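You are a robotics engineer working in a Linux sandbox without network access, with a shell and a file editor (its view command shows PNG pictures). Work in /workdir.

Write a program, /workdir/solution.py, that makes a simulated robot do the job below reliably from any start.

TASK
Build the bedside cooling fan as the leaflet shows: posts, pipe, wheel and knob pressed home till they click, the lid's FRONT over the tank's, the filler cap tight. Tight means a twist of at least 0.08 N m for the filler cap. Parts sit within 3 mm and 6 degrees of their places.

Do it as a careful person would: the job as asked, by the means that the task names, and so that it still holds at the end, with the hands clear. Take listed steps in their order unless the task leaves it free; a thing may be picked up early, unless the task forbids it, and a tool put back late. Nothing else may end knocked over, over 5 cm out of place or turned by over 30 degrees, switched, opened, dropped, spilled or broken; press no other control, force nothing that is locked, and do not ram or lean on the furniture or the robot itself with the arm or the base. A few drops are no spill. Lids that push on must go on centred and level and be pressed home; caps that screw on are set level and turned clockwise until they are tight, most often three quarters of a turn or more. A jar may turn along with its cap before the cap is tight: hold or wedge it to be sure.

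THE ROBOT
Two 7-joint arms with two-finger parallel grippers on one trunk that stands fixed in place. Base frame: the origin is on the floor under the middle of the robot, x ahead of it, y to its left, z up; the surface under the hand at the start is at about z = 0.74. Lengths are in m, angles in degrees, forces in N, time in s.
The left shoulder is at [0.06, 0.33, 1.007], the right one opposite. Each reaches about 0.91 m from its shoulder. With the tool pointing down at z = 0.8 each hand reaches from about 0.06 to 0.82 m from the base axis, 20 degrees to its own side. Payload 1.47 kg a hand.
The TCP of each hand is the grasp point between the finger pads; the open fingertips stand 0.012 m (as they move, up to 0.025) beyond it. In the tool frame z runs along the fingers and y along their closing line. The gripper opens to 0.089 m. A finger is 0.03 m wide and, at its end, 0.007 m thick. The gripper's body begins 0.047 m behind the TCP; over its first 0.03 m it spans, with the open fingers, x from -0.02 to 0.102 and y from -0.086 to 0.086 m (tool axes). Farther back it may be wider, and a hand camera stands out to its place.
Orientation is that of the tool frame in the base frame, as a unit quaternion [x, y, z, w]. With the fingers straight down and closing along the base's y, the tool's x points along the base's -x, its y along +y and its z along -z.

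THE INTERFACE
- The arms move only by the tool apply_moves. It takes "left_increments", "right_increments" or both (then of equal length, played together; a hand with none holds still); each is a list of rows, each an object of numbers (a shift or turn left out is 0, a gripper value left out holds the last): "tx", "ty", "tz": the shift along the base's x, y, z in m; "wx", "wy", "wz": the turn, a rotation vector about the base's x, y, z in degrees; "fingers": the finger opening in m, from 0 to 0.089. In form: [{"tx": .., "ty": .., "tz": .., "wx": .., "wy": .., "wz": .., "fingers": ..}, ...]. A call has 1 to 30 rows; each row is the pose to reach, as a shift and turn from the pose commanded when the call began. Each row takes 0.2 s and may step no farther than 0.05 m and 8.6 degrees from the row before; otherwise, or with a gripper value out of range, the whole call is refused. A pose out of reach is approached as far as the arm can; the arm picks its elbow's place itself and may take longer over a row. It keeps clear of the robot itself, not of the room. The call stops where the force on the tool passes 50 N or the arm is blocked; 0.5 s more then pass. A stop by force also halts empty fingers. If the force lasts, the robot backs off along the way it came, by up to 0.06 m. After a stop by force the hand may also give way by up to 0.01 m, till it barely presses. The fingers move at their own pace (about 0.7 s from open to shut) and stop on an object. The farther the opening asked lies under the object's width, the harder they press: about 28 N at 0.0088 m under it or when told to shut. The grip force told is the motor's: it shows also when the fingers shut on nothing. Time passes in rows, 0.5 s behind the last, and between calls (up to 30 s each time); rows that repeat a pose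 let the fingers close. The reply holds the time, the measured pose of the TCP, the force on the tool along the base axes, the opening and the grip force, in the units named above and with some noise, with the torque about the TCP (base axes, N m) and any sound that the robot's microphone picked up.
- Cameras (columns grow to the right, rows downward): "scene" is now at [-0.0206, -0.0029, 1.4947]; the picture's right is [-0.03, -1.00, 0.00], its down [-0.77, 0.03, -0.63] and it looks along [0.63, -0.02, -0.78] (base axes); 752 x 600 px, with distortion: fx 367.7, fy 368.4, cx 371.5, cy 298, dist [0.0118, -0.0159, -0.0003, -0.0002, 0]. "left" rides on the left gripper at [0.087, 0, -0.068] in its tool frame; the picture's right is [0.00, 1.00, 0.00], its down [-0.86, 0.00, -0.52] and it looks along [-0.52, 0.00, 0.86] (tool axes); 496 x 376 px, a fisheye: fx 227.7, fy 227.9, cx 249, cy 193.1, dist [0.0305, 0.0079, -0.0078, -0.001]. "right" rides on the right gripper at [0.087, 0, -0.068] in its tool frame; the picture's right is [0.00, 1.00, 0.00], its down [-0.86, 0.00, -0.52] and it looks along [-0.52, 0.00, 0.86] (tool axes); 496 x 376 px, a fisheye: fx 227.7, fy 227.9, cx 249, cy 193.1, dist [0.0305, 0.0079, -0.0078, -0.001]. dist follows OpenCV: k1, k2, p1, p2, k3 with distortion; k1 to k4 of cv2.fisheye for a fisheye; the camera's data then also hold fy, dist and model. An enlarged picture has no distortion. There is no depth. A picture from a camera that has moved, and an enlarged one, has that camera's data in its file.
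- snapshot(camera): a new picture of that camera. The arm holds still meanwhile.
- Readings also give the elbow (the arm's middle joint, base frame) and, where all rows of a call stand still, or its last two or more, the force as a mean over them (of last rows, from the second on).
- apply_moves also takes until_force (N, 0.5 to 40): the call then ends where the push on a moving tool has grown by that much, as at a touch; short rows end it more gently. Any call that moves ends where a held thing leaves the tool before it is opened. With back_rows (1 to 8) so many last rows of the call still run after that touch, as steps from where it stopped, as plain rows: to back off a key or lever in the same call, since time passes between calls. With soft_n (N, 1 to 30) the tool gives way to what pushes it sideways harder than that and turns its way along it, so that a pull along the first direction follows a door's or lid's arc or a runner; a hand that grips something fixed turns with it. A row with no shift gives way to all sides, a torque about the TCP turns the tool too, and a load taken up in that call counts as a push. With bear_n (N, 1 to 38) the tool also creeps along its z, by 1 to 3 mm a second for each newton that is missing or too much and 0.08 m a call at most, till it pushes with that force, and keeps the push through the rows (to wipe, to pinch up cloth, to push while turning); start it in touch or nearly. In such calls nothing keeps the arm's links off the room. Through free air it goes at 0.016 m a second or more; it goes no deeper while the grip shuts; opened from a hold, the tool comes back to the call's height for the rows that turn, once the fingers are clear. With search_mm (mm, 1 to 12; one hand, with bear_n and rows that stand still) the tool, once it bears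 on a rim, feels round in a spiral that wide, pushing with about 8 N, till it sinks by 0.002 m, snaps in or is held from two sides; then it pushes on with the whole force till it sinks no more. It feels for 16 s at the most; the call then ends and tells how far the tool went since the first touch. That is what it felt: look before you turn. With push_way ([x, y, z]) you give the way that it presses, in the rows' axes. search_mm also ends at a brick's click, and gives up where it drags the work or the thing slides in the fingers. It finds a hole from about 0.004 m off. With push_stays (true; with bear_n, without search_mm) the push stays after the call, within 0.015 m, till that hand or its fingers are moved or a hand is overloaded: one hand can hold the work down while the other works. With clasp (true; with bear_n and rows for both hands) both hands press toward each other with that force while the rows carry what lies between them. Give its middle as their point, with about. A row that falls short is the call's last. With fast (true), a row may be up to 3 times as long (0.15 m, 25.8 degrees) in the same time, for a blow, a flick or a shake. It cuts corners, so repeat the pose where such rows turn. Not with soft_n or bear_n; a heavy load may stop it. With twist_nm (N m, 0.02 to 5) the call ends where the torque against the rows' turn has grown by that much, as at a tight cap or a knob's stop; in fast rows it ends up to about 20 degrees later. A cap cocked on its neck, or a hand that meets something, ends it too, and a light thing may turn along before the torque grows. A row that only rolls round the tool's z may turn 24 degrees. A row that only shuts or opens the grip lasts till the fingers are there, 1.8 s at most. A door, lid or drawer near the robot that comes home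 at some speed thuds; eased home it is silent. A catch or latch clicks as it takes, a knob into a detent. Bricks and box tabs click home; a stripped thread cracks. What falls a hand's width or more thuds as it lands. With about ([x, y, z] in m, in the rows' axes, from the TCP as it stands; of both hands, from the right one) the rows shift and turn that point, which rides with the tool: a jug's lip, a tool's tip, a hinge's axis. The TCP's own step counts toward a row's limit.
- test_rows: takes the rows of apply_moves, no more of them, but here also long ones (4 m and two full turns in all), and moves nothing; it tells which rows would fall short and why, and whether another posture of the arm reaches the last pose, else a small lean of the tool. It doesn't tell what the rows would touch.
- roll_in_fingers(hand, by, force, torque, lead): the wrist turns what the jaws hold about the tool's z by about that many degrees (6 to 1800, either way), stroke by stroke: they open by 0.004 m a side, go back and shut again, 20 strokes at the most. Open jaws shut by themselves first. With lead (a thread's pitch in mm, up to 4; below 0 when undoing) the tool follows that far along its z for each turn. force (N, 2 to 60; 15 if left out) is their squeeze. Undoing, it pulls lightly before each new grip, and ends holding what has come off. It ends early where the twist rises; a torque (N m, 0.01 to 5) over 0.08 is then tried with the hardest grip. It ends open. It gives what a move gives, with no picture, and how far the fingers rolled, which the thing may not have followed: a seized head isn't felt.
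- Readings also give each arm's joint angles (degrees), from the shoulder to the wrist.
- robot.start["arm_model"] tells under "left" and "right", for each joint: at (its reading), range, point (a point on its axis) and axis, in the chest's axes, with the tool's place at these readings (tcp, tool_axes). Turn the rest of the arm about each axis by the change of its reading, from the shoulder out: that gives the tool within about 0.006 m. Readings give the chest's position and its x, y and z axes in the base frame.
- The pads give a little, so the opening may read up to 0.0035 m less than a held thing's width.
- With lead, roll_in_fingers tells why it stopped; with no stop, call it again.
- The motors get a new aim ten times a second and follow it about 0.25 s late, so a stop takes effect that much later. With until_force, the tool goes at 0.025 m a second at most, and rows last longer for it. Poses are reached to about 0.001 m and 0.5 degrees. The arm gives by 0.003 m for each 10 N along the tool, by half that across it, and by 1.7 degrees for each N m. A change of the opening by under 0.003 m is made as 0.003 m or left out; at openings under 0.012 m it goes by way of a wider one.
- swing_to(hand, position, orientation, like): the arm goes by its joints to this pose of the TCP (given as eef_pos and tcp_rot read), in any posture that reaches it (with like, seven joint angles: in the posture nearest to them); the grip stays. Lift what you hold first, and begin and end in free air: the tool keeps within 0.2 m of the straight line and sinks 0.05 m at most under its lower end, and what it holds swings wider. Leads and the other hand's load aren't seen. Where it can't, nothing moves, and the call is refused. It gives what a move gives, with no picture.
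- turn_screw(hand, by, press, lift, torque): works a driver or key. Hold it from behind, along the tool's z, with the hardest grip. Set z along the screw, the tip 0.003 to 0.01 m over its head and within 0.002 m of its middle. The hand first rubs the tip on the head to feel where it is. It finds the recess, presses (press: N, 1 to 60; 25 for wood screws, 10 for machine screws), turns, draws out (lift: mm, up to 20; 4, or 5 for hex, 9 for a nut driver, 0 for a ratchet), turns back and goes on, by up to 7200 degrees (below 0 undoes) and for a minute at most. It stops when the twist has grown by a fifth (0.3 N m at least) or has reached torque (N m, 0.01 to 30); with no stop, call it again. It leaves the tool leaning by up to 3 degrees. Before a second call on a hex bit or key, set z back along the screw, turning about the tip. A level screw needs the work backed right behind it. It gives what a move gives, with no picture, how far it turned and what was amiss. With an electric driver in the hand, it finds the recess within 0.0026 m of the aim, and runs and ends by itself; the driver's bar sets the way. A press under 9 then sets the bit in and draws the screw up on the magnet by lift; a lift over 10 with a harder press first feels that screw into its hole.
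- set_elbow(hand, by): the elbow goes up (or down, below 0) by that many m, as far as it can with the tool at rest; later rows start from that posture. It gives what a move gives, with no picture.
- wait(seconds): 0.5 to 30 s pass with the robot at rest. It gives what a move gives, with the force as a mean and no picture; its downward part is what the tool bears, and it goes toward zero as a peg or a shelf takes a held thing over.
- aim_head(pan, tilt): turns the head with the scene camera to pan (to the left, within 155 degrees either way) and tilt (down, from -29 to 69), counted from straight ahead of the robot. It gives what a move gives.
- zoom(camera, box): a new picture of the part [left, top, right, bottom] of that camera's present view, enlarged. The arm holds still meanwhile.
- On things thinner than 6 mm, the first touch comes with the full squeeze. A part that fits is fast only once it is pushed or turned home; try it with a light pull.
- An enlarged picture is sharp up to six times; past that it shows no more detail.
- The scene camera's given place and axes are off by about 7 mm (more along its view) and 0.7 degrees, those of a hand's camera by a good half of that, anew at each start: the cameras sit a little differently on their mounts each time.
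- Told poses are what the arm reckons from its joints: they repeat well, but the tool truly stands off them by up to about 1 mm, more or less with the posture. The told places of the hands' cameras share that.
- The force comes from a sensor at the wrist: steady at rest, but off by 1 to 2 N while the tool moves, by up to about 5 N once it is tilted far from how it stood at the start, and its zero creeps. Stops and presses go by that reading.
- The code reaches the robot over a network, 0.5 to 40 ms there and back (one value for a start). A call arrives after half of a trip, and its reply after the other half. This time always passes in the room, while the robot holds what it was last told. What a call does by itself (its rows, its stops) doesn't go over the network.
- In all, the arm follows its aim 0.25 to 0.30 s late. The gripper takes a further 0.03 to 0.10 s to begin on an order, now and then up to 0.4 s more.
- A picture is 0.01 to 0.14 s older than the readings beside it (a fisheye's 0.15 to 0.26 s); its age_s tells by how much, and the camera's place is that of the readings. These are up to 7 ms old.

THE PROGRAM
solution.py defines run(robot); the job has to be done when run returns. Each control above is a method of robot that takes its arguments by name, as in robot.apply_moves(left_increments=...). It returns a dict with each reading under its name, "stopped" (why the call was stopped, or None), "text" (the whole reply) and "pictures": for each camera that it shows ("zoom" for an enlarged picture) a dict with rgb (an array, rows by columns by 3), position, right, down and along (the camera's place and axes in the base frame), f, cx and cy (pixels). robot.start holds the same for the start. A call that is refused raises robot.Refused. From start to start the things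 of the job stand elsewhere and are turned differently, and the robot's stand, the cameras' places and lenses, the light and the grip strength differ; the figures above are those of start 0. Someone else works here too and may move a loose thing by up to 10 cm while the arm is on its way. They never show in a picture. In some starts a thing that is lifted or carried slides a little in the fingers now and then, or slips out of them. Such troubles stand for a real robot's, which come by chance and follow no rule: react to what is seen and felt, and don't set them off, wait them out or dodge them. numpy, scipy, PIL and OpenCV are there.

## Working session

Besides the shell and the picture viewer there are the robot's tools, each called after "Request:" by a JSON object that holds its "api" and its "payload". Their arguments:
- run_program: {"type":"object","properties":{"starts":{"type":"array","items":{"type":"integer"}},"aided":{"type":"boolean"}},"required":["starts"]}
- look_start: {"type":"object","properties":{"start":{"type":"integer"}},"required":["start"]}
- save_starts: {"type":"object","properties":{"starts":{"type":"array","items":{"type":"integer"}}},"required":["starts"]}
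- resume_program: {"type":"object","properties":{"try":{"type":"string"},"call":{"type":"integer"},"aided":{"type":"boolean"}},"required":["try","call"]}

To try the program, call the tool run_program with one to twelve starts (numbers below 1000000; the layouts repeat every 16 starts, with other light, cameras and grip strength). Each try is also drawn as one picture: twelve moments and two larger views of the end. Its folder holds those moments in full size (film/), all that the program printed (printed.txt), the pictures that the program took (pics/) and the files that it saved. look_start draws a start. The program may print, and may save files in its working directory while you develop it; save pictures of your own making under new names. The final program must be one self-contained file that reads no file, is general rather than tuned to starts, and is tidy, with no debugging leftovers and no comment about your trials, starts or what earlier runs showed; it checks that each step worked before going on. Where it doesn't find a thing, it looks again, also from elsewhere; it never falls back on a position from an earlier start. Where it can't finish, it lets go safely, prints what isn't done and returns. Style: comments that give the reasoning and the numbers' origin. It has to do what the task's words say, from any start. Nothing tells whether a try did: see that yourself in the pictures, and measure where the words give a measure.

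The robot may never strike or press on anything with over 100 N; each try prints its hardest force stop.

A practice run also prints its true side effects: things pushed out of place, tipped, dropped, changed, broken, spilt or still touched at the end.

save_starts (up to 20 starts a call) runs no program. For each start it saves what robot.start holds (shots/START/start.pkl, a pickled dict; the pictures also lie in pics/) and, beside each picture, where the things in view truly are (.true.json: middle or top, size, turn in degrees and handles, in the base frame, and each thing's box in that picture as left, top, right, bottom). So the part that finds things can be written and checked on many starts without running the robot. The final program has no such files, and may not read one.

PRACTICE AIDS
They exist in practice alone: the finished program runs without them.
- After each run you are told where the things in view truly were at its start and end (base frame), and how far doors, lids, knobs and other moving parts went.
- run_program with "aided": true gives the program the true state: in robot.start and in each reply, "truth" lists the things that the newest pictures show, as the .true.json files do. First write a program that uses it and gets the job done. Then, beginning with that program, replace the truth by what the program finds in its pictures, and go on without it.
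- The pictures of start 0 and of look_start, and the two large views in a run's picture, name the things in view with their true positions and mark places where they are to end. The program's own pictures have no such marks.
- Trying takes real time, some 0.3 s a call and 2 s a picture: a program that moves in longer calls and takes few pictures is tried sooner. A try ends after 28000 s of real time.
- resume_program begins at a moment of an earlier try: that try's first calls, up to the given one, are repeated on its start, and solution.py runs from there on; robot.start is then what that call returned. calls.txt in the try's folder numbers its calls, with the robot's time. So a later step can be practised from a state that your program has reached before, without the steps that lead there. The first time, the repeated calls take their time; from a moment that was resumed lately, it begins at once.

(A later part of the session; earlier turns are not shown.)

```bash
cd /workdir && cat src/f_arm.py src/g_plan.py
```

```text
# ---------------------------------------------------------------------------------------------
# The arms
# ---------------------------------------------------------------------------------------------

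DOWN = turn(180 * X)  # fingers down, camera on the far side: the wrist is then in mid-range
MOUNT = shift(0.087, 0, -0.068) @ turn(-31.15 * Y) @ turn(90 * Z)  # the camera in the tool frame
# From the arm model: the links, and where the wrist's centre lies behind and beside the TCP.
UPPER_ARM, FOREARM, WRIST_BEHIND, WRIST_BESIDE = 0.2977, 0.3512, 0.247, 0.076
FULL_STRETCH = UPPER_ARM + FOREARM - 0.012
# The arm gives 0.7 mm for each newton; a light touch is this much above the sensor's noise.
GIVE, TOUCH = 0.7 * MM, 4.0
PALM = 0.047  # behind the TCP
WIDEST_LOOK = 43  # degrees off the camera's axis; past that an enlarged picture grows coarse


def fisheye(points):
    """How many degrees to the right of a camera's axis and below it the points lie (its frame)."""
    return angle_between(points, Z)[:, None] * unit(points[:, :2])


def fingertip(opening):
    """How far the tips stand beyond the TCP. The fingers swing on links 55 mm long."""
    return np.sqrt(0.055 ** 2 - (opening / 2 - 0.009) ** 2) - 0.0299


def finger_shape(opening):
    """The fingers, their links and the gripper's body as they hide things from their own camera."""
    half, tip = opening / 2 / MM, fingertip(opening) / MM
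    return Shape([block(x, (half * s, (half + thick) * s), (tip - far, tip - near), edged=False)
                  for s in (-1, 1) for x, thick, near, far
                  in ((15, 7, 0, 40), (8, 13, 8, 50), (14, 24, 45, 75), (14, 48, 64, 100))]
                 + [block(28, 55, (-160, -49), edged=False)])


def hand_balls(opening):
    """The hand as balls in the tool frame: rows of x, y, z, radius and the gap wished for."""
    half, tip = opening / 2 / MM, fingertip(opening) / MM
    side = [(x, half + 3.3, tip - back, 3.3, 6)  # pad
            for x in (-12, -6, 0, 6, 12) for back in (3.3, 11, 20, 36)]
    side += [(x, half + 9.5, tip - back, 3, 6) for x in (-5, 5) for back in (11, 19, 29, 40)]
    side += [(0, half + 10, tip - 58, 14, 12), (0, half + 36, tip - 76, 15, 15)]  # links
    side += [(0, 28, -73, 26, 20), (0, 18, -110, 37, 20), (0, 14, -155, 41, 25)]  # body
    side += [(87, 10, -80, 19, 20), (55, 10, -95, 18, 20), (-42, 10, -98, 20, 20)]  # camera, box
    side += [(0, 0, -200, 46, 30), (0, 0, -250, 52, 30)]
    return np.vstack([side, np.array(side) * (1, -1, 1, 1, 1)]) * MM


def held_balls(held):
    """A held thing (posed in the tool frame) as a cloud of points."""
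    cloud = held.shape.middle + lattice(*[spread(0.5, 0.25)] * 3) * held.shape.size
    return np.c_[carry(held.pose, cloud), np.tile((0, 20 * MM), (len(cloud), 1))]


class Arm:
    def __init__(self, robot, side):
        self.robot, self.side, self.reply = robot, side, robot.start
        self.sign = 1 if side == "left" else -1
        self.shoulder = np.array([0.06, 0.33 * self.sign, 1.007])
        self.correction = None  # of the camera's told place, once it is calibrated
        self.white = np.array([215.0, 205.0, 180.0])  # the lid's colour in a usual light
        self.parked = False
        self.held, self.held_width = None, 0  # the thing in the fingers, posed in the tool frame
        self.lost = None  # a thing that has slipped out, posed where it did
        self.sounds = ""

    def call(self, control, **arguments):
        self.reply = getattr(self.robot, control)(**arguments)
        self.sounds += str(self.reply.get("heard", ""))
        return self.reply

    def reading(self, name):
        return np.array(self.reply[f"{self.side}_{name}"], float)

    @property
    def pose(self):
        pose = shift(*self.reading("eef_pos"))
        pose[:3, :3] = Rotation.from_quat(self.reading("tcp_rot")).as_matrix()
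        return pose

    @property
    def opening(self):
        return float(self.reading("width"))

    @property
    def force(self):
        return self.reading("contact_force")

    @property
    def clicked(self):
        return "snap" in self.sounds or "click" in self.sounds

    # What the arm can reach, and what is in its way

    def posture(self, tools):
        """For many tool poses: wrist and elbow (at its highest), and the strain (1 at a limit)."""
        across, axis = tools[:, :3, 0], tools[:, :3, 2]
        behind = tools[:, :3, 3] - WRIST_BEHIND * axis
        elbow = self.shoulder + 0.1 * Z
        for _ in range(3):
            back = elbow - behind
            beside = unit(back - (back * axis).sum(1)[:, None] * axis)
            wrist = behind + WRIST_BESIDE * beside
            stretch, out = norm(wrist - self.shoulder), unit(wrist - self.shoulder)
            along = (UPPER_ARM ** 2 - FOREARM ** 2 + stretch ** 2) / (2 * stretch)
            rise = np.sqrt(np.maximum(UPPER_ARM ** 2 - along ** 2, 0))
            elbow = self.shoulder + along[:, None] * out + rise[:, None] * unit(Z - out[:, 2:] * out)
        # The last joint ends at 175 degrees. With the tool in line with the forearm's axis
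        # (13 degrees off the line from the elbow) the wrist would have to flip.
        roll, bend = angle_between(beside, -across), angle_between(wrist - elbow, axis) + 13
        strain = np.max([(stretch - 0.57) / (FULL_STRETCH - 0.57), (0.3 - stretch) / 0.08,
                         (roll / 160) ** 2, (50 - bend) / 30, (bend - 125) / 30], axis=0)
        return wrist, elbow, strain

    def balls(self, opening):
        return np.vstack([hand_balls(opening)] + ([held_balls(self.held)] if self.held else []))

    def room(self, tools, balls, things):
        """Per tool pose: the least share of its wished gap that any ball of hand or arm has."""
        wrist, elbow, _ = self.posture(tools)
        links = [wrist + share * (elbow - wrist) for share in (0, 0.2, 0.45, 0.7)]
        points = np.hstack([np.einsum("nij,kj->nki", tools[:, :3, :3], balls[:, :3])
                            + tools[:, None, :3, 3], np.stack(links, 1)])
        radii, wished = np.vstack([balls[:, 3:], np.tile((0.055, 0.04), (len(links), 1))]).T
        gaps = np.minimum(gaps_to(things, points, radii, 0.04), points[..., 2] - radii - TABLE)
        return np.minimum(gaps / wished, 1).min(1)

    def polar(self, pose):
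        """Bearing, distance and height from the shoulder; lean (two angles) and twist of the tool.

        Paths that are straight in these terms go round the shoulder and never wind the wrist up.
        """
        way = pose[:3, 3] - self.shoulder
        local = turn(-heading(way) * Z) @ pose
        lean = unit(np.cross(-Z, local[:3, 2])) * angle_between(-Z, local[:3, 2])
        return np.array([heading(way), norm(way[:2]), pose[2, 3], *lean[:2],
                         yaw_of(turn(-lean) @ local)])

    def from_polar(self, bearing, distance, height, lean_x, lean_y, twist):
        return (upright(*self.shoulder[:2], height, bearing) @ shift(distance)
                @ turn((lean_x, lean_y, 0)) @ turn(twist * Z) @ DOWN)

    def route(self, goal, things, opening):
        """The lowest way up, across and down to the goal that keeps clear of the things."""
        balls, start, end = self.balls(opening), self.polar(self.pose), self.polar(goal)
        # A part from the table is kept low till it is near its goal, so that it cannot fall far.
        # One from a rack has its neighbours to clear first.
        far = norm((goal - self.pose)[:2, 3])
        lows = [1 - 0.2 / far] if self.held and self.held.name not in RACKED and far > 0.2 else []
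        best = (-np.inf, None)
        for low, rise, pull in itertools.product(lows + [0], np.arange(0, 0.31, 0.03), (0, 0.04, 0.1, 0.18)):
            price = 1.5 * rise + pull - 0.1 * low
            if 1 - price < best[0]:
                continue
            corners = np.array([start, start, start, end, end])
            corners[1:3, :2] += low * (end - start)[:2]
            corners[2:4, 1] = np.minimum(corners[2:4, 1], corners[:, 1].max() - pull)
            corners[2:4, 2] = corners[:, 2].max() + rise
            path = [self.pose]
            for a, b in zip(corners, corners[1:]):
                count = int(np.ceil(norm((b - a) / (3, 0.03, 0.03, 6, 6, 6.5))))
                path += [self.from_polar(*row) for row in np.linspace(a, b, count + 1)[1:]]
            tools = np.array(path)
            room, strain = self.room(tools, balls, things), self.posture(tools)[2]
            # The ends are given; a path is judged by how much tighter it gets than they are.
            merit = 1 + min(room.min() - min(room[0], room[-1]), 0) - price
            if (strain.max() <= max(1, strain[0], strain[-1]) + 0.02 and merit > best[0]
                    and room.min() > min(0.1, room[0] - 0.1)):
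                best = merit, path[1:]
        if best[1] is None:
            raise Trouble(f"the {self.side} hand has no free way")
        return best[1]

    # Moving

    def play(self, rows, **options):
        """Plays rows of shift, turn and (if there is a seventh number) opening."""
        keys = ("tx", "ty", "tz", "wx", "wy", "wz", "fingers")
        rows = [dict(zip(keys, map(float, row))) for row in rows]
        self.parked = False
        stopped = self.call("apply_moves", **{f"{self.side}_increments": rows}, **options)["stopped"]
        if self.held and self.opening < self.held_width - 3 * MM:
            self.lost, self.held = self.held.at(self.pose @ self.held.pose), None
            raise Trouble("it has slipped out of the fingers")
        return stopped

    def follow(self, path, opening=None, **options):
        """Goes through the poses, a row each. Returns why it was stopped, if it was."""
        for poses in np.array_split(np.array(path), -(-len(path) // 30)):
            start = self.pose
            stopped = self.play([[*(pose - start)[:3, 3], *turn_between(start, pose)]
                                 + ([] if opening is None else [opening]) for pose in poses],
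                                **options)
            if stopped:
                return stopped
        return None

    def glide(self, goal, step=0.015, **options):
        """Goes straight to the goal."""
        start = self.pose
        way, spin = (goal - start)[:3, 3], turn_between(start, goal)
        count = int(max(norm(way) / step, norm(spin) / 6)) + 1
        return self.follow([moved(start, share * way, share * spin)
                            for share in np.arange(1, count + 1) / count], **options)

    def travel(self, goal, things, opening=None):
        path = self.route(goal, things, self.opening if opening is None else opening)
        stopped = self.follow(path + [goal], opening)
        if stopped or norm((self.pose - goal)[:3, 3]) > 0.015:
            raise Trouble(f"the {self.side} hand did not arrive: {stopped or 'out of reach'}")

    def settle(self, goal, point=np.zeros(3)):
        """Goes to the goal, and corrects until that point of the tool is within 0.5 mm of its."""
        self.glide(goal)
        for _ in range(3):
            miss = carry(goal, point) - carry(self.pose, point)
            if norm(miss[:2]) < 0.5 * MM:
                break
            self.play([[*(0.8 * miss), 0, 0, 0]])

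    def feel_to(self, goal, force=TOUCH, step=0.004):
        """Goes slowly toward the goal till it is touched. Returns how far it stays short."""
        for _ in range(4):
            start = self.pose
            stopped = self.glide(goal, step, until_force=force)
            # Noise or a passing brush stops the call too; a real obstacle stops it again at once.
            if not stopped or norm((self.pose - start)[:3, 3]) < MM:
                break
        return norm((self.pose - goal)[:3, 3])

    def press(self, force, travel):
        """Pushes straight down till a click, that force or that travel, and eases off again."""
        start, rest, aim = self.pose[:3, 3], self.force, np.zeros(3)
        # The arm gives about its shoulder and elbow, so a push from below also drives the tool
        # outward. Aiming back along that line, away from what side force is left and against
        # any drift keeps the push straight.
        levers = start - np.array([self.shoulder, self.reading("elbow")])
        way = np.cross(np.cross(levers, Z), levers).sum(0)
        way /= -way[2]
        for _ in range(30):
            push, drift = self.force - rest, self.pose[:3, 3] - start
            if self.clicked or push[2] > force - 1 or -drift[2] > travel:
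                break
            step = way * np.clip((force - push[2]) * GIVE, MM, 5 * MM)
            step[:2] += 0.2 * MM * push[:2] * (norm(push[:2]) > 0.6) - 0.6 * drift[:2]
            aim += step
            if self.play([[*(step * share), 0, 0, 0] for share in (0.5, 1)]):
                return
        sag = aim - (self.pose[:3, 3] - start)
        self.play([[*(-sag * share), 0, 0, 0] for share in (0.3, 0.7, 1)])

    def contact_side(self):
        """After a touch from above: where the contact lies from the TCP, by the torque of a nudge."""
        self.play([[0, 0, -2 * MM, 0, 0, 0]])
        torque = self.reading("wrist_torque")
        self.play([[0, 0, 5 * MM, 0, 0, 0]])
        return np.cross(Z, torque - self.reading("wrist_torque"))

    def fingers(self, opening):
        self.play([[0, 0, 0, 0, 0, 0, opening]])

    def park(self, things):
        """Out to the side: clear of the other arm, and of the scene camera's view."""
        if self.parked:
            return
        goal = self.from_polar(40 * self.sign, 0.355, 1.1, 0, 0, 0)
        if things:
            self.travel(goal, things)
        # By the joints, so that each turn of work starts from the same posture, elbow up.
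        self.call("swing_to", hand=self.side, position=goal[:3, 3].tolist(),
                  orientation=Rotation.from_matrix(goal[:3, :3]).as_quat().tolist(),
                  like=[-40, -20, 0, 115, 0, 80, 0])
        self.parked = True

    # Seeing

    def sees(self, tool, points, things):
        """Which of the points the hand's camera would see with the tool at this pose."""
        camera = tool @ MOUNT
        things = [*things, Thing("fingers", finger_shape(self.opening), tool)]
        things += [self.held.at(tool @ self.held.pose)] if self.held else []
        return ((abs(fisheye(carry(inverse(camera), points))).max(1) < WIDEST_LOOK)
                & (first_hit(things, camera[:3, 3], points - camera[:3, 3], -0.3 * MM) > 1))

    def look(self, points):
        """An enlarged picture from the hand's camera that takes in these points."""
        self.call("wait", seconds=0.6)  # the picture is up to 0.26 s old and the arm still settles
        lens = self.robot.start["pictures"][self.side]
        correction = np.eye(4) if self.correction is None else self.correction
        angles = fisheye(carry(inverse(self.pose @ MOUNT @ correction), points))
        pixels = lens["f"] * np.radians(np.clip(angles, -WIDEST_LOOK, WIDEST_LOOK))
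        middle = (pixels.min(0) + pixels.max(0)) / 2 + (lens["cx"], lens["cy"])
        half = max(np.ptp(pixels, axis=0).max() / 2 + 8, 40)
        middle = np.clip(middle, half, np.array(lens["rgb"].shape[1::-1]) - half)
        box = np.r_[middle - half, middle + half].astype(int).tolist()
        picture = self.robot.zoom(camera=self.side, box=box)["pictures"]["zoom"]
        # The camera's axes are told more finely than the tool's.
        tool = camera_pose(picture) @ inverse(MOUNT)
        tool[:3, 3] = self.pose[:3, 3]
        return View(picture, tool @ MOUNT @ correction, self.white,
                    [Thing("fingers", finger_shape(self.opening), tool)])


# ---------------------------------------------------------------------------------------------
# The leaflet's steps, and choosing a grip
# ---------------------------------------------------------------------------------------------

@dataclass
class Handling:
    """How a kind of part is held and fitted, in mm."""
    width: float  # between the pads
    height: float  # of the grip point over the part's foot
    depth: float  # of the fingertips past the grip point
    symmetry: int  # the part fits as well after a turn by so many degrees
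    entry: float  # how far above its seat it first meets its guide
    drop: float = 0  # it may slide the last so many mm by itself, where fingers have no room
    clicks: bool = False
    offsets: tuple = (0,)  # of the grip point along the part
    aside: float = 0  # and across it
    leans: tuple = (0, 5, 10, 15, 20, 26, 33, 41, 50, 60, 75, 90, -10, -20, -33, -45, -90)


HANDLING = {
    "tank": Handling(17.5, 33, 7, 90, 0, offsets=(0, 20, -20, 33, -33), aside=75.5),
    "basket": Handling(34, 31, 5, 15, 8),
    "pump": Handling(27, 44, 7, 15, 32),
    "float": Handling(27.6, 13, 7, 15, 30, drop=3),
    "motor": Handling(40, 30, 6, 15, 12),
    # The pipe is held by its tube from the side, so that the pads pass under its head.
    "pipe": Handling(12, 52, 6.5, 15, 12, clicks=True, leans=(58, 66, 75, 90, -58, -75, -90)),
    "wheel": Handling(57.5, 53, 10, 15, 15, clicks=True),
    "pad": Handling(14.8, 124, 14, 180, 32, offsets=(0, -15, -30)),
    "post": Handling(20, 124, 14, 90, 18, clicks=True, offsets=(0, -4, 4)),
    "panel": Handling(4.3, 105, 8, 180, 120, drop=12, offsets=(0, 15, -15, -30)),
    "grille": Handling(4.3, 105, 8, 180, 120, drop=4, offsets=(0, 15, -15, -30)),
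    "lid": Handling(14, 37.5, 12, 360, 8),
    "knob": Handling(23.7, 11, 6, 15, 11, clicks=True),
    "cap": Handling(32.8, 10, 5, 15, 6),
}


@dataclass
class Step:
    """A part, the part that it goes onto, and its seat in the frame of that one."""
    name: str
    host: str
    seat: np.ndarray


def step(name, host, x, y, z, yaw=0):
    return Step(name, host, upright(x * MM, y * MM, z * MM, yaw))


SIDES = ((0, 1, 0), (1, 0, 90), (-1, 0, 90))  # back, right, left
STEPS = [
    step("basket", "tank", *RING_AT, 8),
    step("pump", "basket", 0, 0, 4),
    step("float", "tank", *ROD_AT, 32),
    step("motor", "tank", *CUP_AT, 30),
    step("pipe", "pump", 0, 0, 50),
    step("wheel", "motor", 0, 0, 40),
    *(step("pad", "tank", CHANNEL * x, CHANNEL * y, 8, yaw) for x, y, yaw in SIDES),
    *(step("post", "tank", SOCKET * x, SOCKET * y, 22) for x, y in CORNERS),
    *(step("panel", "tank", SOCKET * x, SOCKET * y, RIM, yaw) for x, y, yaw in SIDES),
    step("grille", "tank", 0, -SOCKET, RIM),
    step("lid", "tank", 0, 0, 152),
    step("knob", "lid", *SPINDLE_AT, 15),
    step("cap", "lid", *NECK_AT, 17),
]

# The fingers open so much wider than the part to take it, and to let it go.
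TAKING_PLAY, LEAVING_PLAY = 14 * MM, 6 * MM
STAND_BACK = 0.07  # from here the hand's camera has the whole part in view
GOOD_PLAN = 1.0  # of 2 for an upright grip with ample room and reach at both ends
LIFT = 0.04  # the racks hold their parts 22 mm deep


@dataclass
class Grip:
    pose: np.ndarray  # of the tool in the part's frame
    width: float  # between the pads
    price: float = 0  # a straight and centred grip costs nothing
    play: float = TAKING_PLAY


@dataclass
class Plan:
    merit: float
    arm: Arm
    grip: Grip
    source: np.ndarray  # the part where it is and where it goes, each turned to suit the grip
    target: np.ndarray


@cache
def usual_grips(name):
    handling, grips = HANDLING[name], []
    width = handling.width * MM
    for yaw, offset, lean in itertools.product((0, 180) if name in ("lid", "tank") else (0,),
                                               handling.offsets, handling.leans):
        # From the side the tips must stay clear of the table that the part may lie on. A pad
        # that meets the part askew leads with its (rounded) corner, so it goes less deep.
        depth = handling.depth
        if abs(lean) > 35:
            depth = np.clip(min(handling.height, handling.width / 2) - 2.5, 6.5, 10)
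        depth -= 12 * np.sin(np.radians(abs(wrap(lean, 90))))
        pose = (upright(offset * MM, handling.aside * MM, handling.height * MM, yaw)
                @ DOWN @ turn(lean * Y) @ shift(z=depth * MM - fingertip(width)))
        # Leaning backward brings the camera low, where it judges distances poorly.
        price = (abs(lean) - handling.leans[0]) / 90 - min(lean, 0) / 200 + abs(offset) / 80
        grips.append(Grip(pose, width, price))
    if name in OPEN_ENDS:  # it may stand on its head
        grips += [replace(grip, pose=SHAPES[name].flip @ grip.pose) for grip in grips]
    return grips


@cache
def makeshift_grips(name):
    """For a part that has fallen into a tight place: grips on any bit of it, with little play."""
    thing, shape, spots, grips = part(name), SHAPES[name], [], []
    for solid in (s for s in shape.solids if s.half[2] > 4 * MM and s.half[1] < 0.04):
        x, _, z = np.maximum(solid.half - 6 * MM, 0)
        for spot in np.unique(lattice([0] if solid.is_drum else (-x, 0, x), [0], (-z, 0, z)), axis=0):
            spots += [(shift(*solid.centre + spot) @ turn(lean * Y), 2 * solid.half[1])
                      for lean in range(0, 360, 30)]
    if shape.drums[0] and name != "pipe":  # by its ends; the pipe is too long for that
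        spots.append((shift(*shape.middle) @ turn(90 * X), shape.height))
        spots.append((shift(*shape.middle) @ turn(-90 * X), shape.height))
    for (spot, width), aside, depth in itertools.product(spots, (0, -11, 11), (6, 2)):
        pose, balls = spot @ shift(aside * MM, 0, depth * MM - fingertip(width)), hand_balls(width)
        if gaps_to([thing], carry(pose, balls[:, :3]), balls[:, 3]).min() > -0.5 * MM:
            lever = norm(spot[:3, 3] - shape.middle)
            grips.append(Grip(pose, width, 1 + 8 * lever + abs(aside) / 50 - depth / 15, 5 * MM))
    return grips


def rate_end(arm, name, grip, pose, things, play=TAKING_PLAY, lift=LIFT, drop=0):
    """The merit of this grip on the part at this pose, and the pose turned to suit the grip best."""
    ways_round = [pose] + [pose @ SHAPES[name].flip] * bool(name in REVERSIBLE and tilt_of(pose) > 30)
    turned = np.array([way @ turn(yaw * Z) for way in ways_round
                       for yaw in range(0, 360, HANDLING[name].symmetry)])
    tools = turned @ grip.pose
    stations = np.stack([shift(z=drop) @ tools, shift(z=drop + 0.02) @ tools,
                         tools @ shift(z=-STAND_BACK), shift(z=lift) @ tools], 1)
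    strain = arm.posture(stations.reshape(-1, 4, 4))[2].reshape(-1, 4).max(1)
    room, balls = np.zeros(len(tools)), hand_balls(grip.width + min(play, grip.play))
    if (strain < 1).any():
        room[strain < 1] = arm.room(np.vstack(stations[strain < 1]), balls, things).reshape(-1, 4).min(1)
    merit = np.where(room > 0.1, 2 * room - room ** 2 - 0.6 * np.maximum(strain, 0) ** 3
                     - 0.1 * strain - grip.price / 2, -np.inf)
    return merit.max(), turned[merit.argmax()]


def rate_holds(holds, name, pose, things, *more):
    """The same merit for each of some pairs of an arm and a grip."""
    return np.array([rate_end(arm, name, grip, pose, things, *more)[0] for arm, grip in holds])


def holds_on(arms, thing, things):
    """The pairs of an arm and a grip that can take the thing from where it is."""
    holds = list(itertools.product(arms, usual_grips(thing.name)))
    merits = rate_holds(holds, thing.name, thing.pose, things)
    if merits.max() < 0.4:
        more = list(itertools.product(arms, makeshift_grips(thing.name)))
        holds, merits = holds + more, np.r_[merits, rate_holds(more, thing.name, thing.pose, things)]
    return [holds[k] for k in np.argsort(-merits)[:80] if np.isfinite(merits[k])]


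def plan_move(holds, thing, things, target, *more):
    """The best way to bring the thing to the target in one of these holds, or None."""
    plans = []
    for arm, grip in holds:
        taking, source = rate_end(arm, thing.name, grip, thing.pose, things)
        leaving, turned = rate_end(arm, thing.name, grip, target, things, LEAVING_PLAY, *more)
        if np.isfinite(taking + leaving):
            plans.append(Plan(taking + leaving, arm, grip, source, turned))
    return max(plans, key=lambda plan: plan.merit, default=None)
```

```bash
cd /workdir && cat src/h_bench.py
```

```text
# ---------------------------------------------------------------------------------------------
# What is where
# ---------------------------------------------------------------------------------------------

# A model that lies on its thing has a likeness of 0.65 to 0.9; on other things it stays under 0.5.
SEEN, SURE = 0.52, 0.68
# The colours of the table and of the tank's rim as shares of the lid's white.
WOOD, RIM_BLUE = (0.52, 0.39, 0.31), (0.55, 0.79, 1.01)
# How far a pose may be off (mm, degrees) for a thing that stands on the table or in a guide.
ON_TABLE, IN_GUIDE = (4, 4, 0.7, 0.2, 0.2, 2), (2, 2, 1.5, 1.5, 1.5, 1.5)
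AT_REST = (0.7, 0.7, 0.4, 0.1, 0.1, 0.4)  # measured before: only the arm's own errors are new


def yaws(reach, step):
    return [yaw * Z for yaw in spread(reach, step)]


def levelled(thing):
    """The thing set squarely on the table, if it was seen about so."""
    if tilt_of(thing.pose) > 3 or abs(thing.pose[2, 3] - TABLE) > 0.01:
        return thing
    return thing.at(upright(*thing.pose[:2, 3], yaw=yaw_of(thing.pose)))


def surroundings(thing, margin):
    return (thing.corners[:, None] + lattice((-margin, margin), (-margin, margin))).reshape(-1, 3)


def measure(views, thing, others, reach=25):
    """The thing as close views show it, if it is within reach (mm) of where it was thought to be."""
    stands, height = tilt_of(thing.pose) < 7, thing.pose[2, 3] - TABLE
    if not stands:  # it may lie on a rack, and the models of those are rough
        others = [piece for piece in pieces_of(others) if "rack" not in piece.name]
    spins = yaws(0 if stands and thing.shape.drums[0] else 6, 3)
    found = locate(views, thing, others, (reach, reach, 0), ON_TABLE, spins=spins)[0]
    found = found.at(shift(z=(thing.pose - found.pose)[2, 3]) @ found.pose)
    if stands and thing.name in FLAT:  # a slot lets it lean, but only sideways
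        found, likeness = locate(views, found, others, (4, 5, 0), (2, 2, 0.4, 2, 0.1, 1),
                                 found.pose @ shift(*thing.shape.middle), spread(3, 1)[:, None] * X)
    elif stands and height < 0.01 and thing.name != "pipe":  # the pipe may stand on its peg
        found, likeness = locate(views, found, others, (4, 4, 0), (2, 2, 0.3, 0.1, 0.1, 2))
    else:
        found, likeness = locate(views, found, others, (5, 5, 6), (2, 2, 2, 2, 2, 2),
                                 spins=lattice(spread(2, 2), spread(2, 2)))
        found = rested(views, found, others)
    if likeness < SEEN and matches(views, found, others)[0] < SURE:  # metal mirrors other colours
        raise Trouble("it is not where it should be")
    return found


def rested(views, thing, others):
    """A drum that touches nothing but the table can only rest on an end or on its side."""
    if (not thing.shape.drums[0] or thing.name == "pipe"
            or gaps_to(others, thing.middle, thing.shape.radius) < 0):
        return thing
    tilt = tilt_of(thing.pose)
    sink = thing.middle[2] - TABLE - thing.shape.size[0 if 45 < tilt < 135 else 2] / 2
    thing = thing.at(moved(thing.pose, -sink * Z, wrap(tilt, 90) * unit(np.cross(thing.pose[:3, 2], Z)),
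                           thing.middle))
    return locate(views, thing, others, (3, 3, 0), (2, 2, 0.3, 0.1, 0.1, 4))[0]


def right_way_round(views, thing, others):
    """Settles which end is which where the outline doesn't tell."""
    if thing.name not in OPEN_ENDS:
        return thing
    disc, votes = lattice(spread(1, 0.1), spread(1, 0.1)), 0
    disc = disc[norm(disc) < 1] * 0.4 * thing.shape.size[0]
    for view, end in itertools.product(views, (-1, 1)):
        points = carry(thing.pose, disc + (end > 0) * thing.shape.height * Z)
        facing = angle_between(view.eye - points.mean(0), end * thing.pose[:3, 2]) < 78
        points = points[first_hit([*others, *view.in_front], view.eye, points - view.eye, MM) > 1]
        if facing and len(points) > 0.6 * len(disc):
            light = view.read(view.smooth(1.0).max(-1), view.project(points)) + 0.02
            # The light varies by a factor of 2 to 4 over an open end, and under 1.4 over a closed one.
            contrast = np.quantile(light, 0.95) / np.quantile(light, 0.05)
            votes += end * OPEN_ENDS[thing.name] * np.log(contrast / 1.7)
    return thing.flipped() if votes < 0 else thing


def attitudes(thing):
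    """Turns about 30 degrees apart that give all outlines which the thing may show after a fall."""
    rolls = [0] if thing.shape.drums[0] else range(0, HANDLING[thing.name].symmetry, 30)
    most = 30 if thing.name == "lid" else 90 if thing.name in (*OPEN_ENDS, *REVERSIBLE) else 180
    return [turn(carry(turn(yaw * Z), tilt * X)) @ turn(roll * Z)
            for tilt in range(0, most + 1, 30) for roll in rolls
            for yaw in np.arange(0, 359, 30 / max(np.sin(np.radians(tilt)), 0.01))]


def possible(thing, others, shifts, slack):
    """Which shifts leave the thing above the table, and its core outside the others and its twins."""
    points = carry(thing.pose, thing.shape.edges[:, :3])
    core = (points[::len(points) // 30] + thing.middle) / 2
    twins = [piece for piece in pieces_of(others) if piece.name == thing.name]
    return ((points[:, 2].min() + shifts[:, 2] > TABLE - slack)
            & ((gaps_to(others, core + shifts[:, None], 0, 0) < 0).mean(1) < 0.35)
            & (gaps_to(twins, thing.middle + shifts, 0) > 0.008))


def measure_fallen(views, thing, others):
    """The thing in whatever pose it has within 30 mm of its place."""
    found = [thing] + [thing.at(shift(*thing.middle) @ attitude @ shift(*-thing.shape.middle))
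                       for attitude in attitudes(thing)]
    # Each round tries smaller turns and shifts of the best poses of the round before.
    rounds = [(0, 0.0075, 4, 60), (0, 0.0025, 2, 24)]
    rounds += [(angle, thing.shape.radius * np.radians(angle) / 4, 2, keep)
               for angle, keep in ((15, 12), (8, 8), (4, 6), (2, 6))]
    for angle, step, count, keep in rounds:
        shifts, ranked = lattice(*[spread(count * step, step)] * 3), []
        coarse = [view.shrunk(min(4 * MM / step / view.pixels_per_mm(thing.middle), 1)) for view in views]
        for each in found:
            tries = [(0, each.pose)]
            for spin in np.unique(angle * np.vstack([np.eye(3), -np.eye(3), np.zeros(3)]), axis=0):
                pose = moved(each.pose, spin=spin, about=each.middle)
                free = possible(thing.at(pose), others, shifts, step + 3 * MM)
                if free.any():
                    tries.append(search(coarse, thing, others, [pose], shifts[free], 0.7 * step))
            ranked.append(max(tries, key=itemgetter(0)))
        found = [thing.at(pose) for _, pose in sorted(ranked, key=itemgetter(0))[-keep:]]
    found = [each.at(fit(views, each, others, each.pose, (3, 3, 3, 5, 5, 5), shift(*each.middle)))
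             for each in found]
    found = max((right_way_round(views, rested(views, each, others), others) for each in found),
                key=lambda each: likeness_of(views, each, others))
    DEV("studied", found.name, *matches(views, found, others), found.middle / MM, tilt_of(found.pose), views=views, thing=found, others=others)
    return found


def measure_seated(views, thing, others):
    """Like measure_from, for a part in its seat. That hides a flat part's ends, but fixes them too."""
    flat = thing.name in FLAT
    return locate(views, thing, others, (0, 5, 12) if flat else (6, 6, 6),
                  (0.3 if flat else 2, 2, 2, 2, 2, 2), thing.pose @ shift(*thing.shape.middle))


class Bench:
    """The robot's arms, and all things on the table as they were last seen."""

    def __init__(self, robot):
        self.robot = robot
        self.arms = [Arm(robot, "left"), Arm(robot, "right")]
        kit = [part("leaflet"), part("tank"), part("lid"), *RACKS, *map(part, (
            "basket", "float", "knob", "cap", "wheel", "motor", "pump", "pipe"))]
        self.order = [thing.name for thing in kit]
        self.things, self.missing = {}, {thing.name: thing for thing in kit}
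        self.unsure = {}  # parts that may have fallen, each where it is likeliest to be
        self.table, self.scene_correction = None, np.eye(4)

    @property
    def tank(self):
        return self.things["tank"]

    def note(self, thing):
        head_down = thing.name in REVERSIBLE and tilt_of(thing.pose) > 120
        self.things[thing.name] = thing.flipped() if head_down else thing
        self.missing.pop(thing.name, None)

    def besides(self, *names):
        return [thing for name, thing in self.things.items() if name not in names]

    def use(self, arm):
        """The arms don't avoid each other, so only one is over the table at a time."""
        for other in self.arms:
            if other is not arm:
                other.park(self.besides())
        return arm

    def scene(self):
        """The whole table from the head, with both arms out of the way."""
        self.use(None)
        picture = self.robot.start["pictures"]["scene"]
        wide, tiles = View(picture, camera_pose(picture), 1), []
        for y in (0.45, -0.45, 0):
            pixels = wide.project(lattice((0.32, 0.97), (y - 0.26, y + 0.26), (TABLE, TABLE + 0.08)))
            box = np.clip([pixels.min(0), pixels.max(0)], 0, wide.size).astype(int)
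            tiles.append(self.robot.zoom(camera="scene", box=box.ravel().tolist())["pictures"]["zoom"])
        picture = stitch(tiles)
        view = View(picture, self.scene_correction @ camera_pose(picture), 1)
        view.white = view.median(lattice(0.65 + spread(0.2, 0.02), spread(0.5, 0.02), [TABLE])) / WOOD
        return view

    def survey(self):
        """Finds the kit anew, the large and plain things first so that they mislead no search."""
        view = self.scene()
        self.table = Table(view)
        known = {name: self.things.pop(name) for name in self.order if name in self.things}
        self.missing.update(known)
        for name in (name for name in self.order if name in self.missing):
            thing = self.missing[name]
            if name not in known:
                self.seek(view, thing)
            elif "rack" in name and not thing.load:  # too dull to be found, and needed no more
                self.note(thing)
            else:
                self.seek(view, *locate([view], thing, self.besides(), (12, 12, 0), ON_TABLE))
                if name in self.things and norm(self.things[name].corners - thing.corners).max() < 0.007:
                    self.note(thing)  # it has not moved, and a hand may have seen it more closely
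                elif thing.shape.drums[0]:
                    self.unsure.setdefault(name, thing)

    def seek(self, view, thing, likeness=0):
        """Notes the thing where the view shows it best, if that is clearly better than where it is."""
        pose, to_beat = thing.pose, likeness + 0.05
        for rests in rests_of(thing):
            if likeness < SURE or thing.name == "pipe":
                better, found = find(view, thing, self.besides(thing.name), rests, self.table)
                if better > to_beat:
                    likeness, to_beat, pose = better, better, found
        if likeness > SEEN:
            self.note(levelled(thing.at(pose)))

    def vantage(self, arm, point, twist=0, lean=0, back=(0.03, 0, 0.17)):
        """A free pose in reach from which the hand's camera faces the point."""
        place = arm.polar(shift(*point) @ DOWN)[:3]
        tools = np.array([shift(z=rise) @ arm.from_polar(*place, 0, -lean - more, twist)
                          @ shift(*-np.array(back))
                          for rise in (0, 0.03, 0.07) for more in range(0, 50, 5)])
        good = ((arm.posture(tools)[2] < 0.9)
                & (arm.room(tools, hand_balls(0.089), self.besides()) > 0.9))
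        if not good.any():
            raise Trouble(f"the {arm.side} hand has nowhere to look from")
        return tools[good.argmax()]

    def overviews(self, start):
        """Pictures of the whole table from above with the hands, beginning near this point."""
        spots = np.vstack([start, lattice((0.55, 0.75), (0.1, 0.4, -0.1, -0.4))])
        spots[:, 2] = TABLE
        for spot in spots[np.argsort(norm(spots - spots[0]))]:
            with suppress(Trouble):
                arm = self.use(self.arms[int(spot[1] < 0)])
                arm.travel(self.vantage(arm, spot, 0, 15, (-0.05, 0, 0.3)), self.besides(), 0.089)
                yield arm.look(spot + lattice((-0.2, 0.2), (-0.22, 0.22)))

    def require(self, name):
        """Looks for a missing thing again: from the head, then from above with both hands."""
        if name in self.missing:
            self.survey()
        views = self.overviews((0.6, 0, TABLE))
        while name in self.missing:
            view = next(views, None)
            if view is None:
                raise Trouble(f"the {name} is nowhere to be seen")
            self.seek(view, self.missing[name])

    def study(self, thing, again=True):
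        """Looks at a part from three sides: the head cannot tell how it lies, or on what."""
        arm, views = self.use(self.arms[int(thing.middle[1] < 0)]), []
        size = thing.shape.radius
        for twist in (-90, 0, 90):
            stand = self.vantage(arm, thing.middle, twist, back=(0, 0, 0.08 + size))
            arm.travel(stand, self.besides() + [thing], 0.089)
            views.append(arm.look(thing.middle + lattice((-1, 1), (-1, 1)) * (size + 0.02)))
        for other in self.besides(thing.name):
            if gaps_to([other], thing.middle, size) < 0.01 and other.shape.radius > 0.1:
                other, likeness = locate(views, other, [thing], (12, 12, 0), (4, 4, 0.3, 0.1, 0.1, 0.7))
                if likeness > SEEN and other.name != "tank":
                    self.note(levelled(other))
        others = backdrop(thing, self.besides(thing.name))
        found = measure_fallen(views, thing, others)
        edges, colours = matches(views, found, others)
        # Among so many poses, some match the edges of other things by up to 0.55. The part's own
        # match by 0.62 or more, or 0.08 less if it is dark.
        edges += 0.08 * (main_colour(thing)[0] == "dark")
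        if colours < 0.42 or edges < (0.5 if again else 0.57):
            raise Trouble("it is not where it should be")
        if again and (edges < 0.62 or norm(found.middle - thing.middle) > 0.025):
            self.study(found, False)  # it may have lain at the border of the search
        else:
            self.note(found)

    def leads(self, name):
        """Where a part may be: as last seen, where it fell, on the table, on the lid or in the tank."""
        thing = self.unsure[name]
        yield self.things.get(name, thing)
        yield thing
        bases = [(None, 0)] + [(piece, piece.pose[2, 3] - TABLE + level * MM)
                               for piece in pieces_of(self.besides(name))
                               for level in {"lid": (12,), "tank": (8, RIM)}.get(piece.name, ())]
        bases.append((self.tank, self.tank.corners[:, 2].max() - TABLE))
        for view in itertools.chain([self.scene()], self.overviews(thing.middle)):
            others = self.besides(name)
            found = [find(view, thing, others, [shift(z=level) @ rest for rest in rests], self.table, base)
                     for base, level in bases for rests in rests_of(thing)]
            found = [thing.at(pose) for likeness, pose in found if likeness > SEEN - 0.1]
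            # On a base of its own colour only its edges tell.
            yield from sorted(found, key=lambda each: -matches([view], each, others)[0])[:3]

    def recover(self, name):
        """Follows the leads to a part that has fallen or is missing, till a close look shows it."""
        tried = []
        for lead in self.leads(name):
            if self.table.margin(lead.middle) > -0.05 and all(norm(lead.middle - spot) > 0.02 for spot in tried):
                tried.append(lead.middle)
                with suppress(Trouble):
                    self.study(lead)
                    del self.unsure[name]
                    return
        raise Trouble("it is nowhere to be seen")

    def calibrate(self, arm):
        """Finds how the hand's camera sits on its mount, from five views of the tank's rim."""
        views, sightings = [], []
        for twist, lean, back in ((0, 35, (0, 0, 0.17)), (-80, 5, (0, -0.04, 0.16)),
                                  (0, 5, (0.05, 0.06, 0.16)), (0, 5, (0.05, -0.06, 0.16)),
                                  (80, 5, (0, 0.04, 0.16))):
            goal = self.vantage(self.use(arm), carry(self.tank.pose, RIM * MM * Z), twist, lean, back)
            arm.travel(goal, self.besides(), 0.089)
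            view = arm.look(carry(self.tank.pose, lattice((-0.11, 0.11), (-0.11, 0.11), [0.04])))
            tank = locate([view], self.tank, [], (40, 40, 10), IN_GUIDE, spins=yaws(3, 3))[0]
            tank, likeness = locate([view], tank, [], (6, 6, 8), (3, 3, 4, 1, 1, 1))
            if likeness < SEEN:
                raise Trouble("the tank is not where it was")
            self.note(tank.at(upright(*tank.pose[:2, 3], yaw=yaw_of(tank.pose))))
            points, normals = view.visible_edges(tank, self.besides("tank"))
            pixels, local = view.project(points), carry(tank.inward, points)
            gaps, clear = view.nearest_edges(pixels, normals, 2)
            rim = (clear > 0.2) & (abs(local[:, :2]).max(1) > 0.083) & (local[:, 2] > 0.03)
            views.append(view)
            sightings.append((view.pose, local[rim], (pixels + normals * gaps[:, None])[rim],
                              normals[rim]))
            arm.white = view.median(carry(tank.pose, frame(76, 76, RIM)[:, :3])) / RIM_BLUE

        def unpack(x):
            return shift(*x[:3] * MM) @ turn(x[3:6]), moved(self.tank.pose, x[6:9] * MM, x[9] * Z)

        def misses(x):
            correction, pose = unpack(x)
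            rows = [[5 * x[8]]]  # the table's height is known, the camera's along the tool hardly
            for view, (told, local, pixels, normals) in zip(views, sightings):
                view.pose = told @ correction
                rows.append(((view.project(carry(pose, local)) - pixels) * normals).sum(1))
            return np.hstack(rows)

        result = least_squares(misses, least_squares(misses, np.zeros(10)).x, loss="soft_l1")
        if np.quantile(abs(result.fun), 0.8) > 0.8:  # pixels; a tank at rest gives about 0.3
            raise Trouble("the views of the tank disagree")
        arm.correction, pose = unpack(result.x)
        self.note(self.tank.at(pose))

    def prepare(self):
        """Finds the kit, and brings all three cameras into line with the arms."""
        self.require("tank")
        if all(arm.correction is not None for arm in self.arms):
            return
        for arm in self.arms:
            if arm.correction is None:
                self.calibrate(arm)
        seen, likeness = locate([self.scene()], self.tank, [], (40, 40, 0), ON_TABLE, spins=yaws(2, 2))
        if likeness > SEEN:
            self.scene_correction = self.tank.pose @ levelled(seen).inward
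            for thing in self.besides("tank"):
                self.note(levelled(thing.at(self.scene_correction @ thing.pose)))
```

```bash
cd /workdir && sed -n 1,270p src/i_job.py
```

```text
# ---------------------------------------------------------------------------------------------
# The job
# ---------------------------------------------------------------------------------------------

TRIES = 10  # for each step
HARDEST_FIT = 38  # N; push fits take 35 at most
SNAP_WAY = 4.5 * MM  # a push fit grips over this last stretch
# Where to try next if a part lands on the rim of its seat. The lead-ins catch about 1.5 mm.
FEELS = [np.zeros(3)] + [carry(turn(a * Z), radius * MM * X) for radius, count in ((2, 5), (4, 8))
                         for a in np.arange(count) * 360 / count]


class Job(Bench):
    def __init__(self, robot):
        super().__init__(robot)
        self.plan = None  # of the part that was taken last
        self.far_tank = False

    def host(self, step):
        return next(piece for piece in self.tank.pieces if piece.name == step.host)

    def seat(self, step):
        return self.host(step).pose @ step.seat

    def headroom(self, step):
        """How high over its seat the part is clear of all that the tank holds."""
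        return self.tank.corners[:, 2].max() + 0.022 - self.seat(step)[2, 3]

    def source(self, name):
        """The next part of this kind, and the things that stay behind when it is taken."""
        if name in self.things:
            return self.things[name], self.besides(name)
        rack = next(rack.name for rack in RACKS if any(slot.name == name for slot in rack.load))
        self.require(rack)
        rack = self.things[rack]
        slot = next(slot for slot in rack.load if slot.name == name)
        rest = replace(rack, load=tuple(other for other in rack.load if other is not slot))
        return slot.at(rack.pose @ slot.pose), self.besides(rack.name) + [rest]

    # Taking a part

    def stopover(self, step, thing, others, holds):
        """The best place and pose on the table to take the part anew from, with its merit.

        A lying part may need two: one to point it toward a hand, and one to stand it up.
        """
        spots = lattice(np.arange(0.4, 0.66, 0.03), spread(0.45, 0.03), [TABLE + 0.005])
        space = np.minimum(gaps_to(others, spots, 0, 0.13), self.table.margin(spots) + 0.02)
        spots = spots[np.argsort(0.1 * norm(spots - (0.5, 0, TABLE)) - space)[:30:6]]
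        poses = [shift(*spot[:2]) @ rest for spot in spots for rest in [upright(0, 0)] + lying(thing)[::5]]
        usual = list(itertools.product(self.arms, usual_grips(step.name)))
        stops = np.array([rate_holds(usual, step.name, pose, others) for pose in poses])
        here = rate_holds(holds, step.name, thing.pose, others)
        there = rate_holds(usual, step.name, self.seat(step), others, LEAVING_PLAY,
                           self.headroom(step), HANDLING[step.name].drop * MM)
        # A way is as good as its worst move; one that ends on the open table may be less good.
        first = np.array([(here + rate_holds(holds, step.name, pose, others)).max() for pose in poses]) + 0.7
        last = (stops + there).max(1)
        onward = np.minimum((stops[:, None] + stops).max(2) + 0.7, last).max(1)
        merits = np.maximum(np.minimum(first, last) + last / 20,
                            np.minimum(first, onward) + onward / 20 - 0.5)
        DEV("stopover", merits.max(), merits.argmax(), first[merits.argmax()], last[merits.argmax()], onward[merits.argmax()])
        return merits.max(), poses[merits.argmax()]

    def plan_step(self, step, thing, others):
        """The part's next move and the stopover that it leads to, or None if it leads to the seat."""
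        holds = holds_on(self.arms, thing, others)
        if not holds:
            raise Trouble("no hand can get at it")
        plan = self.plan_toward(None, step, thing, others, holds)
        if (plan is None or plan.merit < GOOD_PLAN) and thing.shape.size[0] < 0.06:
            merit, stop = self.stopover(step, thing, others, holds)
            if merit > (plan.merit + 0.3 if plan else -np.inf):
                return self.plan_toward(stop, step, thing, others, holds), stop
        if plan is None:
            raise OutOfReach("no grip suits both its place and its seat")
        return plan, None

    def plan_toward(self, stop, step, thing, others, holds):
        if stop is not None:
            return plan_move(holds, thing, others, stop, LIFT, 2 * MM)
        return plan_move(holds, thing, others, self.seat(step), self.headroom(step),
                         HANDLING[step.name].drop * MM)

    def look_at(self, arm, front, thing, others):
        """Views of the part from this pose. Flat and lying ones need a second view from aside."""
        stands, everything = [front], others + [thing]
        if thing.name in (*FLAT, "pipe") or tilt_of(thing.pose) > 10:
            sides = np.array([shift(z=0.03) @ front @ shift(x, y)
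                              for x in (0, -0.04) for y in (0.075, -0.075)])
            sight = [1 + sum(arm.sees(side, thing.corners, others)) for side in sides]
            free = (arm.posture(sides)[2] < 1) & (arm.room(sides, hand_balls(0.089), everything) > 0.7)
            if free.any():
                stands.insert(0, sides[np.argmax(free * sight)])
        views = []
        for stand in stands:
            arm.travel(stand, everything, min(HANDLING[thing.name].width * MM + 0.04, 0.089))
            views.append(arm.look(surroundings(thing, 0.02)))
        return views

    def inspect(self, arm, front, name):
        """Measures the next part of this kind from this pose. Returns what source does."""
        thing, others = self.source(name)
        views = self.look_at(arm, front, thing, others)
        if name in self.things:
            self.note(measure(views, thing, others, 12 if name in RACKED else 25))
            return self.source(name)
        # The parts in a rack look alike, so the rack as a whole tells which is which.
        rack = locate(views, self.things[others[-1].name], others[:-1], (28, 28, 0), ON_TABLE,
                      spins=yaws(6, 3))[0]
        self.note(levelled(rack))
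        thing, others = self.source(name)
        return measure(views, thing, others, 14), others

    def take(self, plan, thing, others):
        arm, grip = plan.arm, plan.grip
        tool = plan.source @ grip.pose
        arm.travel(tool @ shift(z=-STAND_BACK), others + [thing], grip.width + grip.play)
        arm.glide(tool @ shift(z=-0.045))
        if arm.feel_to(tool) > 3 * MM:
            raise Trouble("the fingers met something on their way")
        arm.settle(tool)
        # The pads centre the part between them; along them it stays where it is.
        off = inverse(arm.pose) @ tool
        held = shift(*off[:3, 3] * (1, 0, 1)) @ turn(turn_between(np.eye(4), off) * Y) @ inverse(grip.pose)
        arm.fingers(0)
        if not -3 * MM < arm.opening - grip.width < 5 * MM:  # the pipe's socket is 4 mm wider
            arm.fingers(max(arm.opening, grip.width) + grip.play)
            raise Trouble("the fingers missed it")
        arm.held, arm.held_width, self.plan = thing.at(held), arm.opening, plan
        self.things = {other.name: other for other in others}

    def fetch(self, step):
        """Takes the step's part in a grip that suits its seat, putting it down first if need be."""
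        for _ in range(5):
            plan, stop = self.plan_step(step, *self.source(step.name))
            arm, back = self.use(plan.arm), STAND_BACK + 0.06 * (step.name == "lid")
            thing, others = self.inspect(arm, plan.source @ plan.grip.pose @ shift(z=-back), step.name)
            plan = self.plan_toward(stop, step, thing, others, holds_on([arm], thing, others))
            if plan is None:  # it lies a little otherwise than was thought
                continue
            self.take(plan, thing, others)
            in_guides = norm((thing.pose - self.seat(step))[:2, 3]) < 0.005
            arm.glide(shift(z=LIFT + in_guides * HANDLING[step.name].entry * MM) @ arm.pose, 0.01)
            if stop is None:
                return
            self.put_down(plan.target)
        raise Trouble("it could not be brought into a good grip")

    def let_go(self, arm):
        """Opens, notes where the part was left, and draws the hand back."""
        thing, arm.held = arm.held.at(arm.pose @ arm.held.pose), None
        self.note(thing)
        arm.fingers(arm.opening + LEAVING_PLAY)
        arm.glide(arm.pose @ shift(z=-0.045), 0.01)

    def put_down(self, pose):
        arm = self.plan.arm
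        tool = pose @ arm.held.inward
        arm.travel(shift(z=LIFT) @ tool, self.besides())
        arm.settle(shift(z=0.03) @ tool, arm.held.pose[:3, 3])
        if arm.feel_to(shift(z=-0.01) @ tool) > 0.027:  # it may have slid down by up to 15 mm
            raise Trouble("it met something on its way down")
        self.let_go(arm)

    # Fitting it

    def landmarks(self):
        """The fan's crisp and rigid parts as one thing, points on their edges, and its other parts."""
        tank = levelled(self.tank)
        lids = [piece for piece in tank.pieces if piece.name == "lid"]
        marks = lids[0] if lids else replace(tank, load=tuple(p for p in tank.load if p.name == "post"))
        points = np.vstack([carry(piece.pose, piece.shape.edges[::3, :3]) for piece in marks.pieces])
        names = {piece.name for piece in marks.pieces}
        return marks, points, [piece for piece in tank.pieces if piece.name not in names]

    def overlook(self, arm, above):
        """A pose near this one from which the hand and its load hide little of the fan."""
        away = unit((above @ MOUNT)[:3, 1] * (1, 1, 0))
        tools = np.array([moved(above, back * away + rise * Z)
                          for rise in (0, 0.06) for back in (0, 0.04, 0.08, 0.12)])
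        points, things = self.landmarks()[1], self.besides()
        sight = np.array([1 + sum(arm.sees(tool, points, things)) for tool in tools])
        free = (arm.posture(tools)[2] < 1) & (arm.room(tools, arm.balls(arm.opening), things) > 0.5)
        return tools[np.argmax(free * np.minimum(sight, 60) * (1 - 3 * norm((tools - above)[:, :3, 3])))]

    def sight_fan(self, arm, reach):
        """Measures the fan with the hand that works on it, unless that sees too little of it."""
        marks, points, rest = self.landmarks()
        points = points[arm.sees(arm.pose, points, self.besides())]
        if len(points) < 20:
            return
        view = arm.look((points[:, None] + lattice((-1, 1), (-1, 1)) * reach * MM).reshape(-1, 3))
        rest += self.besides("tank") + ([arm.held.at(arm.pose @ arm.held.pose)] if arm.held else [])
        seen, likeness = locate([view], marks, rest, (reach, reach, 0), AT_REST,
                                spins=yaws(reach / 4, 1.5))
        if likeness < SEEN:
            raise Trouble("the tank is not where it was")
        self.note(self.tank.at(seen.pose @ marks.inward @ levelled(self.tank).pose))

    def sight_held(self, arm, thorough):
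        """Measures how far the part has slid down, and if thorough, any other way it has moved."""
        held, things = arm.held.at(arm.pose @ arm.held.pose), self.besides()
        views = [arm.look(held.corners)]
        pads = upright(*carry(arm.pose, (fingertip(arm.opening) - 0.01) * Z),
                       heading(arm.pose[:3, 1]) - 90)
        freedom = (0.8, 0.5, 3, 0.4, 0.4, 0.4) if thorough else (0.1, 0.1, 3, 0.05, 0.05, 0.05)
        if thorough and held.name in FLAT:  # seen edge-on, all hangs on the corner under the camera
            feet = carry(held.pose, lattice((-0.5, 0.5), [0]) * held.shape.size)
            foot = feet[norm(feet - views[0].eye).argmin()]
            views.append(arm.look(foot + lattice((-0.02, 0.02), (-0.02, 0.02), (0, 0.06))))
        found, likeness = locate(views, held, things, (0, 0, 12), freedom, pads)
        if thorough:
            # Flat pads leave a part three ways to move: along them, down, and round their normal.
            # With so much freedom some fit is always found, so it has to be much the better one.
            askew = locate(views, held, things, (6, 0, 12), (3, 0.7, 3, 0.5, 3, 0.5), pads,
                           spread(5, 1.25)[:, None] * Y)
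            if matches(views, askew[0], things)[0] > matches(views, found, things)[0] + 0.13:
                found, likeness = askew
        if likeness > SEEN - 0.1:  # it is known to be there, but lies in the hand's shadow
            arm.held = found.at(inverse(arm.pose) @ found.pose)

    def find_way_in(self, arm, step, tool):
        """Lowers the part into its seat. Returns how high over that it rests, or None if it won't go."""
        handling, flat, aside = HANDLING[step.name], step.name in FLAT, np.zeros(3)
        entry = handling.entry * MM
        inside = (entry + SNAP_WAY * handling.clicks) / 2
        along, across = self.seat(step)[:3, :2].T

        def high():
            return (arm.pose - tool(0))[2, 3]

        def lower(force):
            arm.feel_to(shift(z=(handling.drop * MM or -6 * MM) - high()) @ arm.pose, force, 0.0015)

        for number, feel in enumerate(FEELS):
            aside = along * (aside @ along) + across * (feel @ across) / 3 if flat else feel
            if norm(aside) > 4.5 * MM:
                break
            arm.settle(shift(*aside) @ tool(entry + 4 * MM), arm.held.pose[:3, 3])
            # A flat part touches with a corner, and 5 N there would turn it in the fingers.
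            lower(2.5 if flat else TOUCH)
            if not flat and high() > inside:
                arm.press(9, 4 * MM)  # on a lead-in it now slides to the middle
                lower(TOUCH)
            elif flat and (handling.drop + 2) * MM < high() < max(inside, entry - 0.035):
                lower(7)  # it is well into its guides and only rubs in them
            DEV("feel", number, aside / MM, "high", high() / MM)
            if high() < -5 * MM:  # it has passed its seat by
                break
            if high() < (inside if flat else min(inside, 0.012)):
                return high()
            if flat:
                aside = aside - 1.2 * MM * np.sign(arm.contact_side() @ along) * along
            arm.glide(shift(z=entry + 4 * MM - high()) @ arm.pose)
            if number % 4 == 0:
                self.sight_held(arm, False)
        return None

    def deliver(self, step):
        arm, handling = self.use(self.plan.arm), HANDLING[step.name]
        merit, target = rate_end(arm, step.name, replace(self.plan.grip, pose=arm.held.inward),
                                 self.seat(step), self.besides(), LEAVING_PLAY, self.headroom(step),
                                 (handling.drop + 2) * MM)
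        if np.isinf(merit):
            self.put_down(self.plan.source)
            raise OutOfReach("its seat cannot be reached in this grip")
        turned = inverse(self.seat(step)) @ target

        def tool(height):
```

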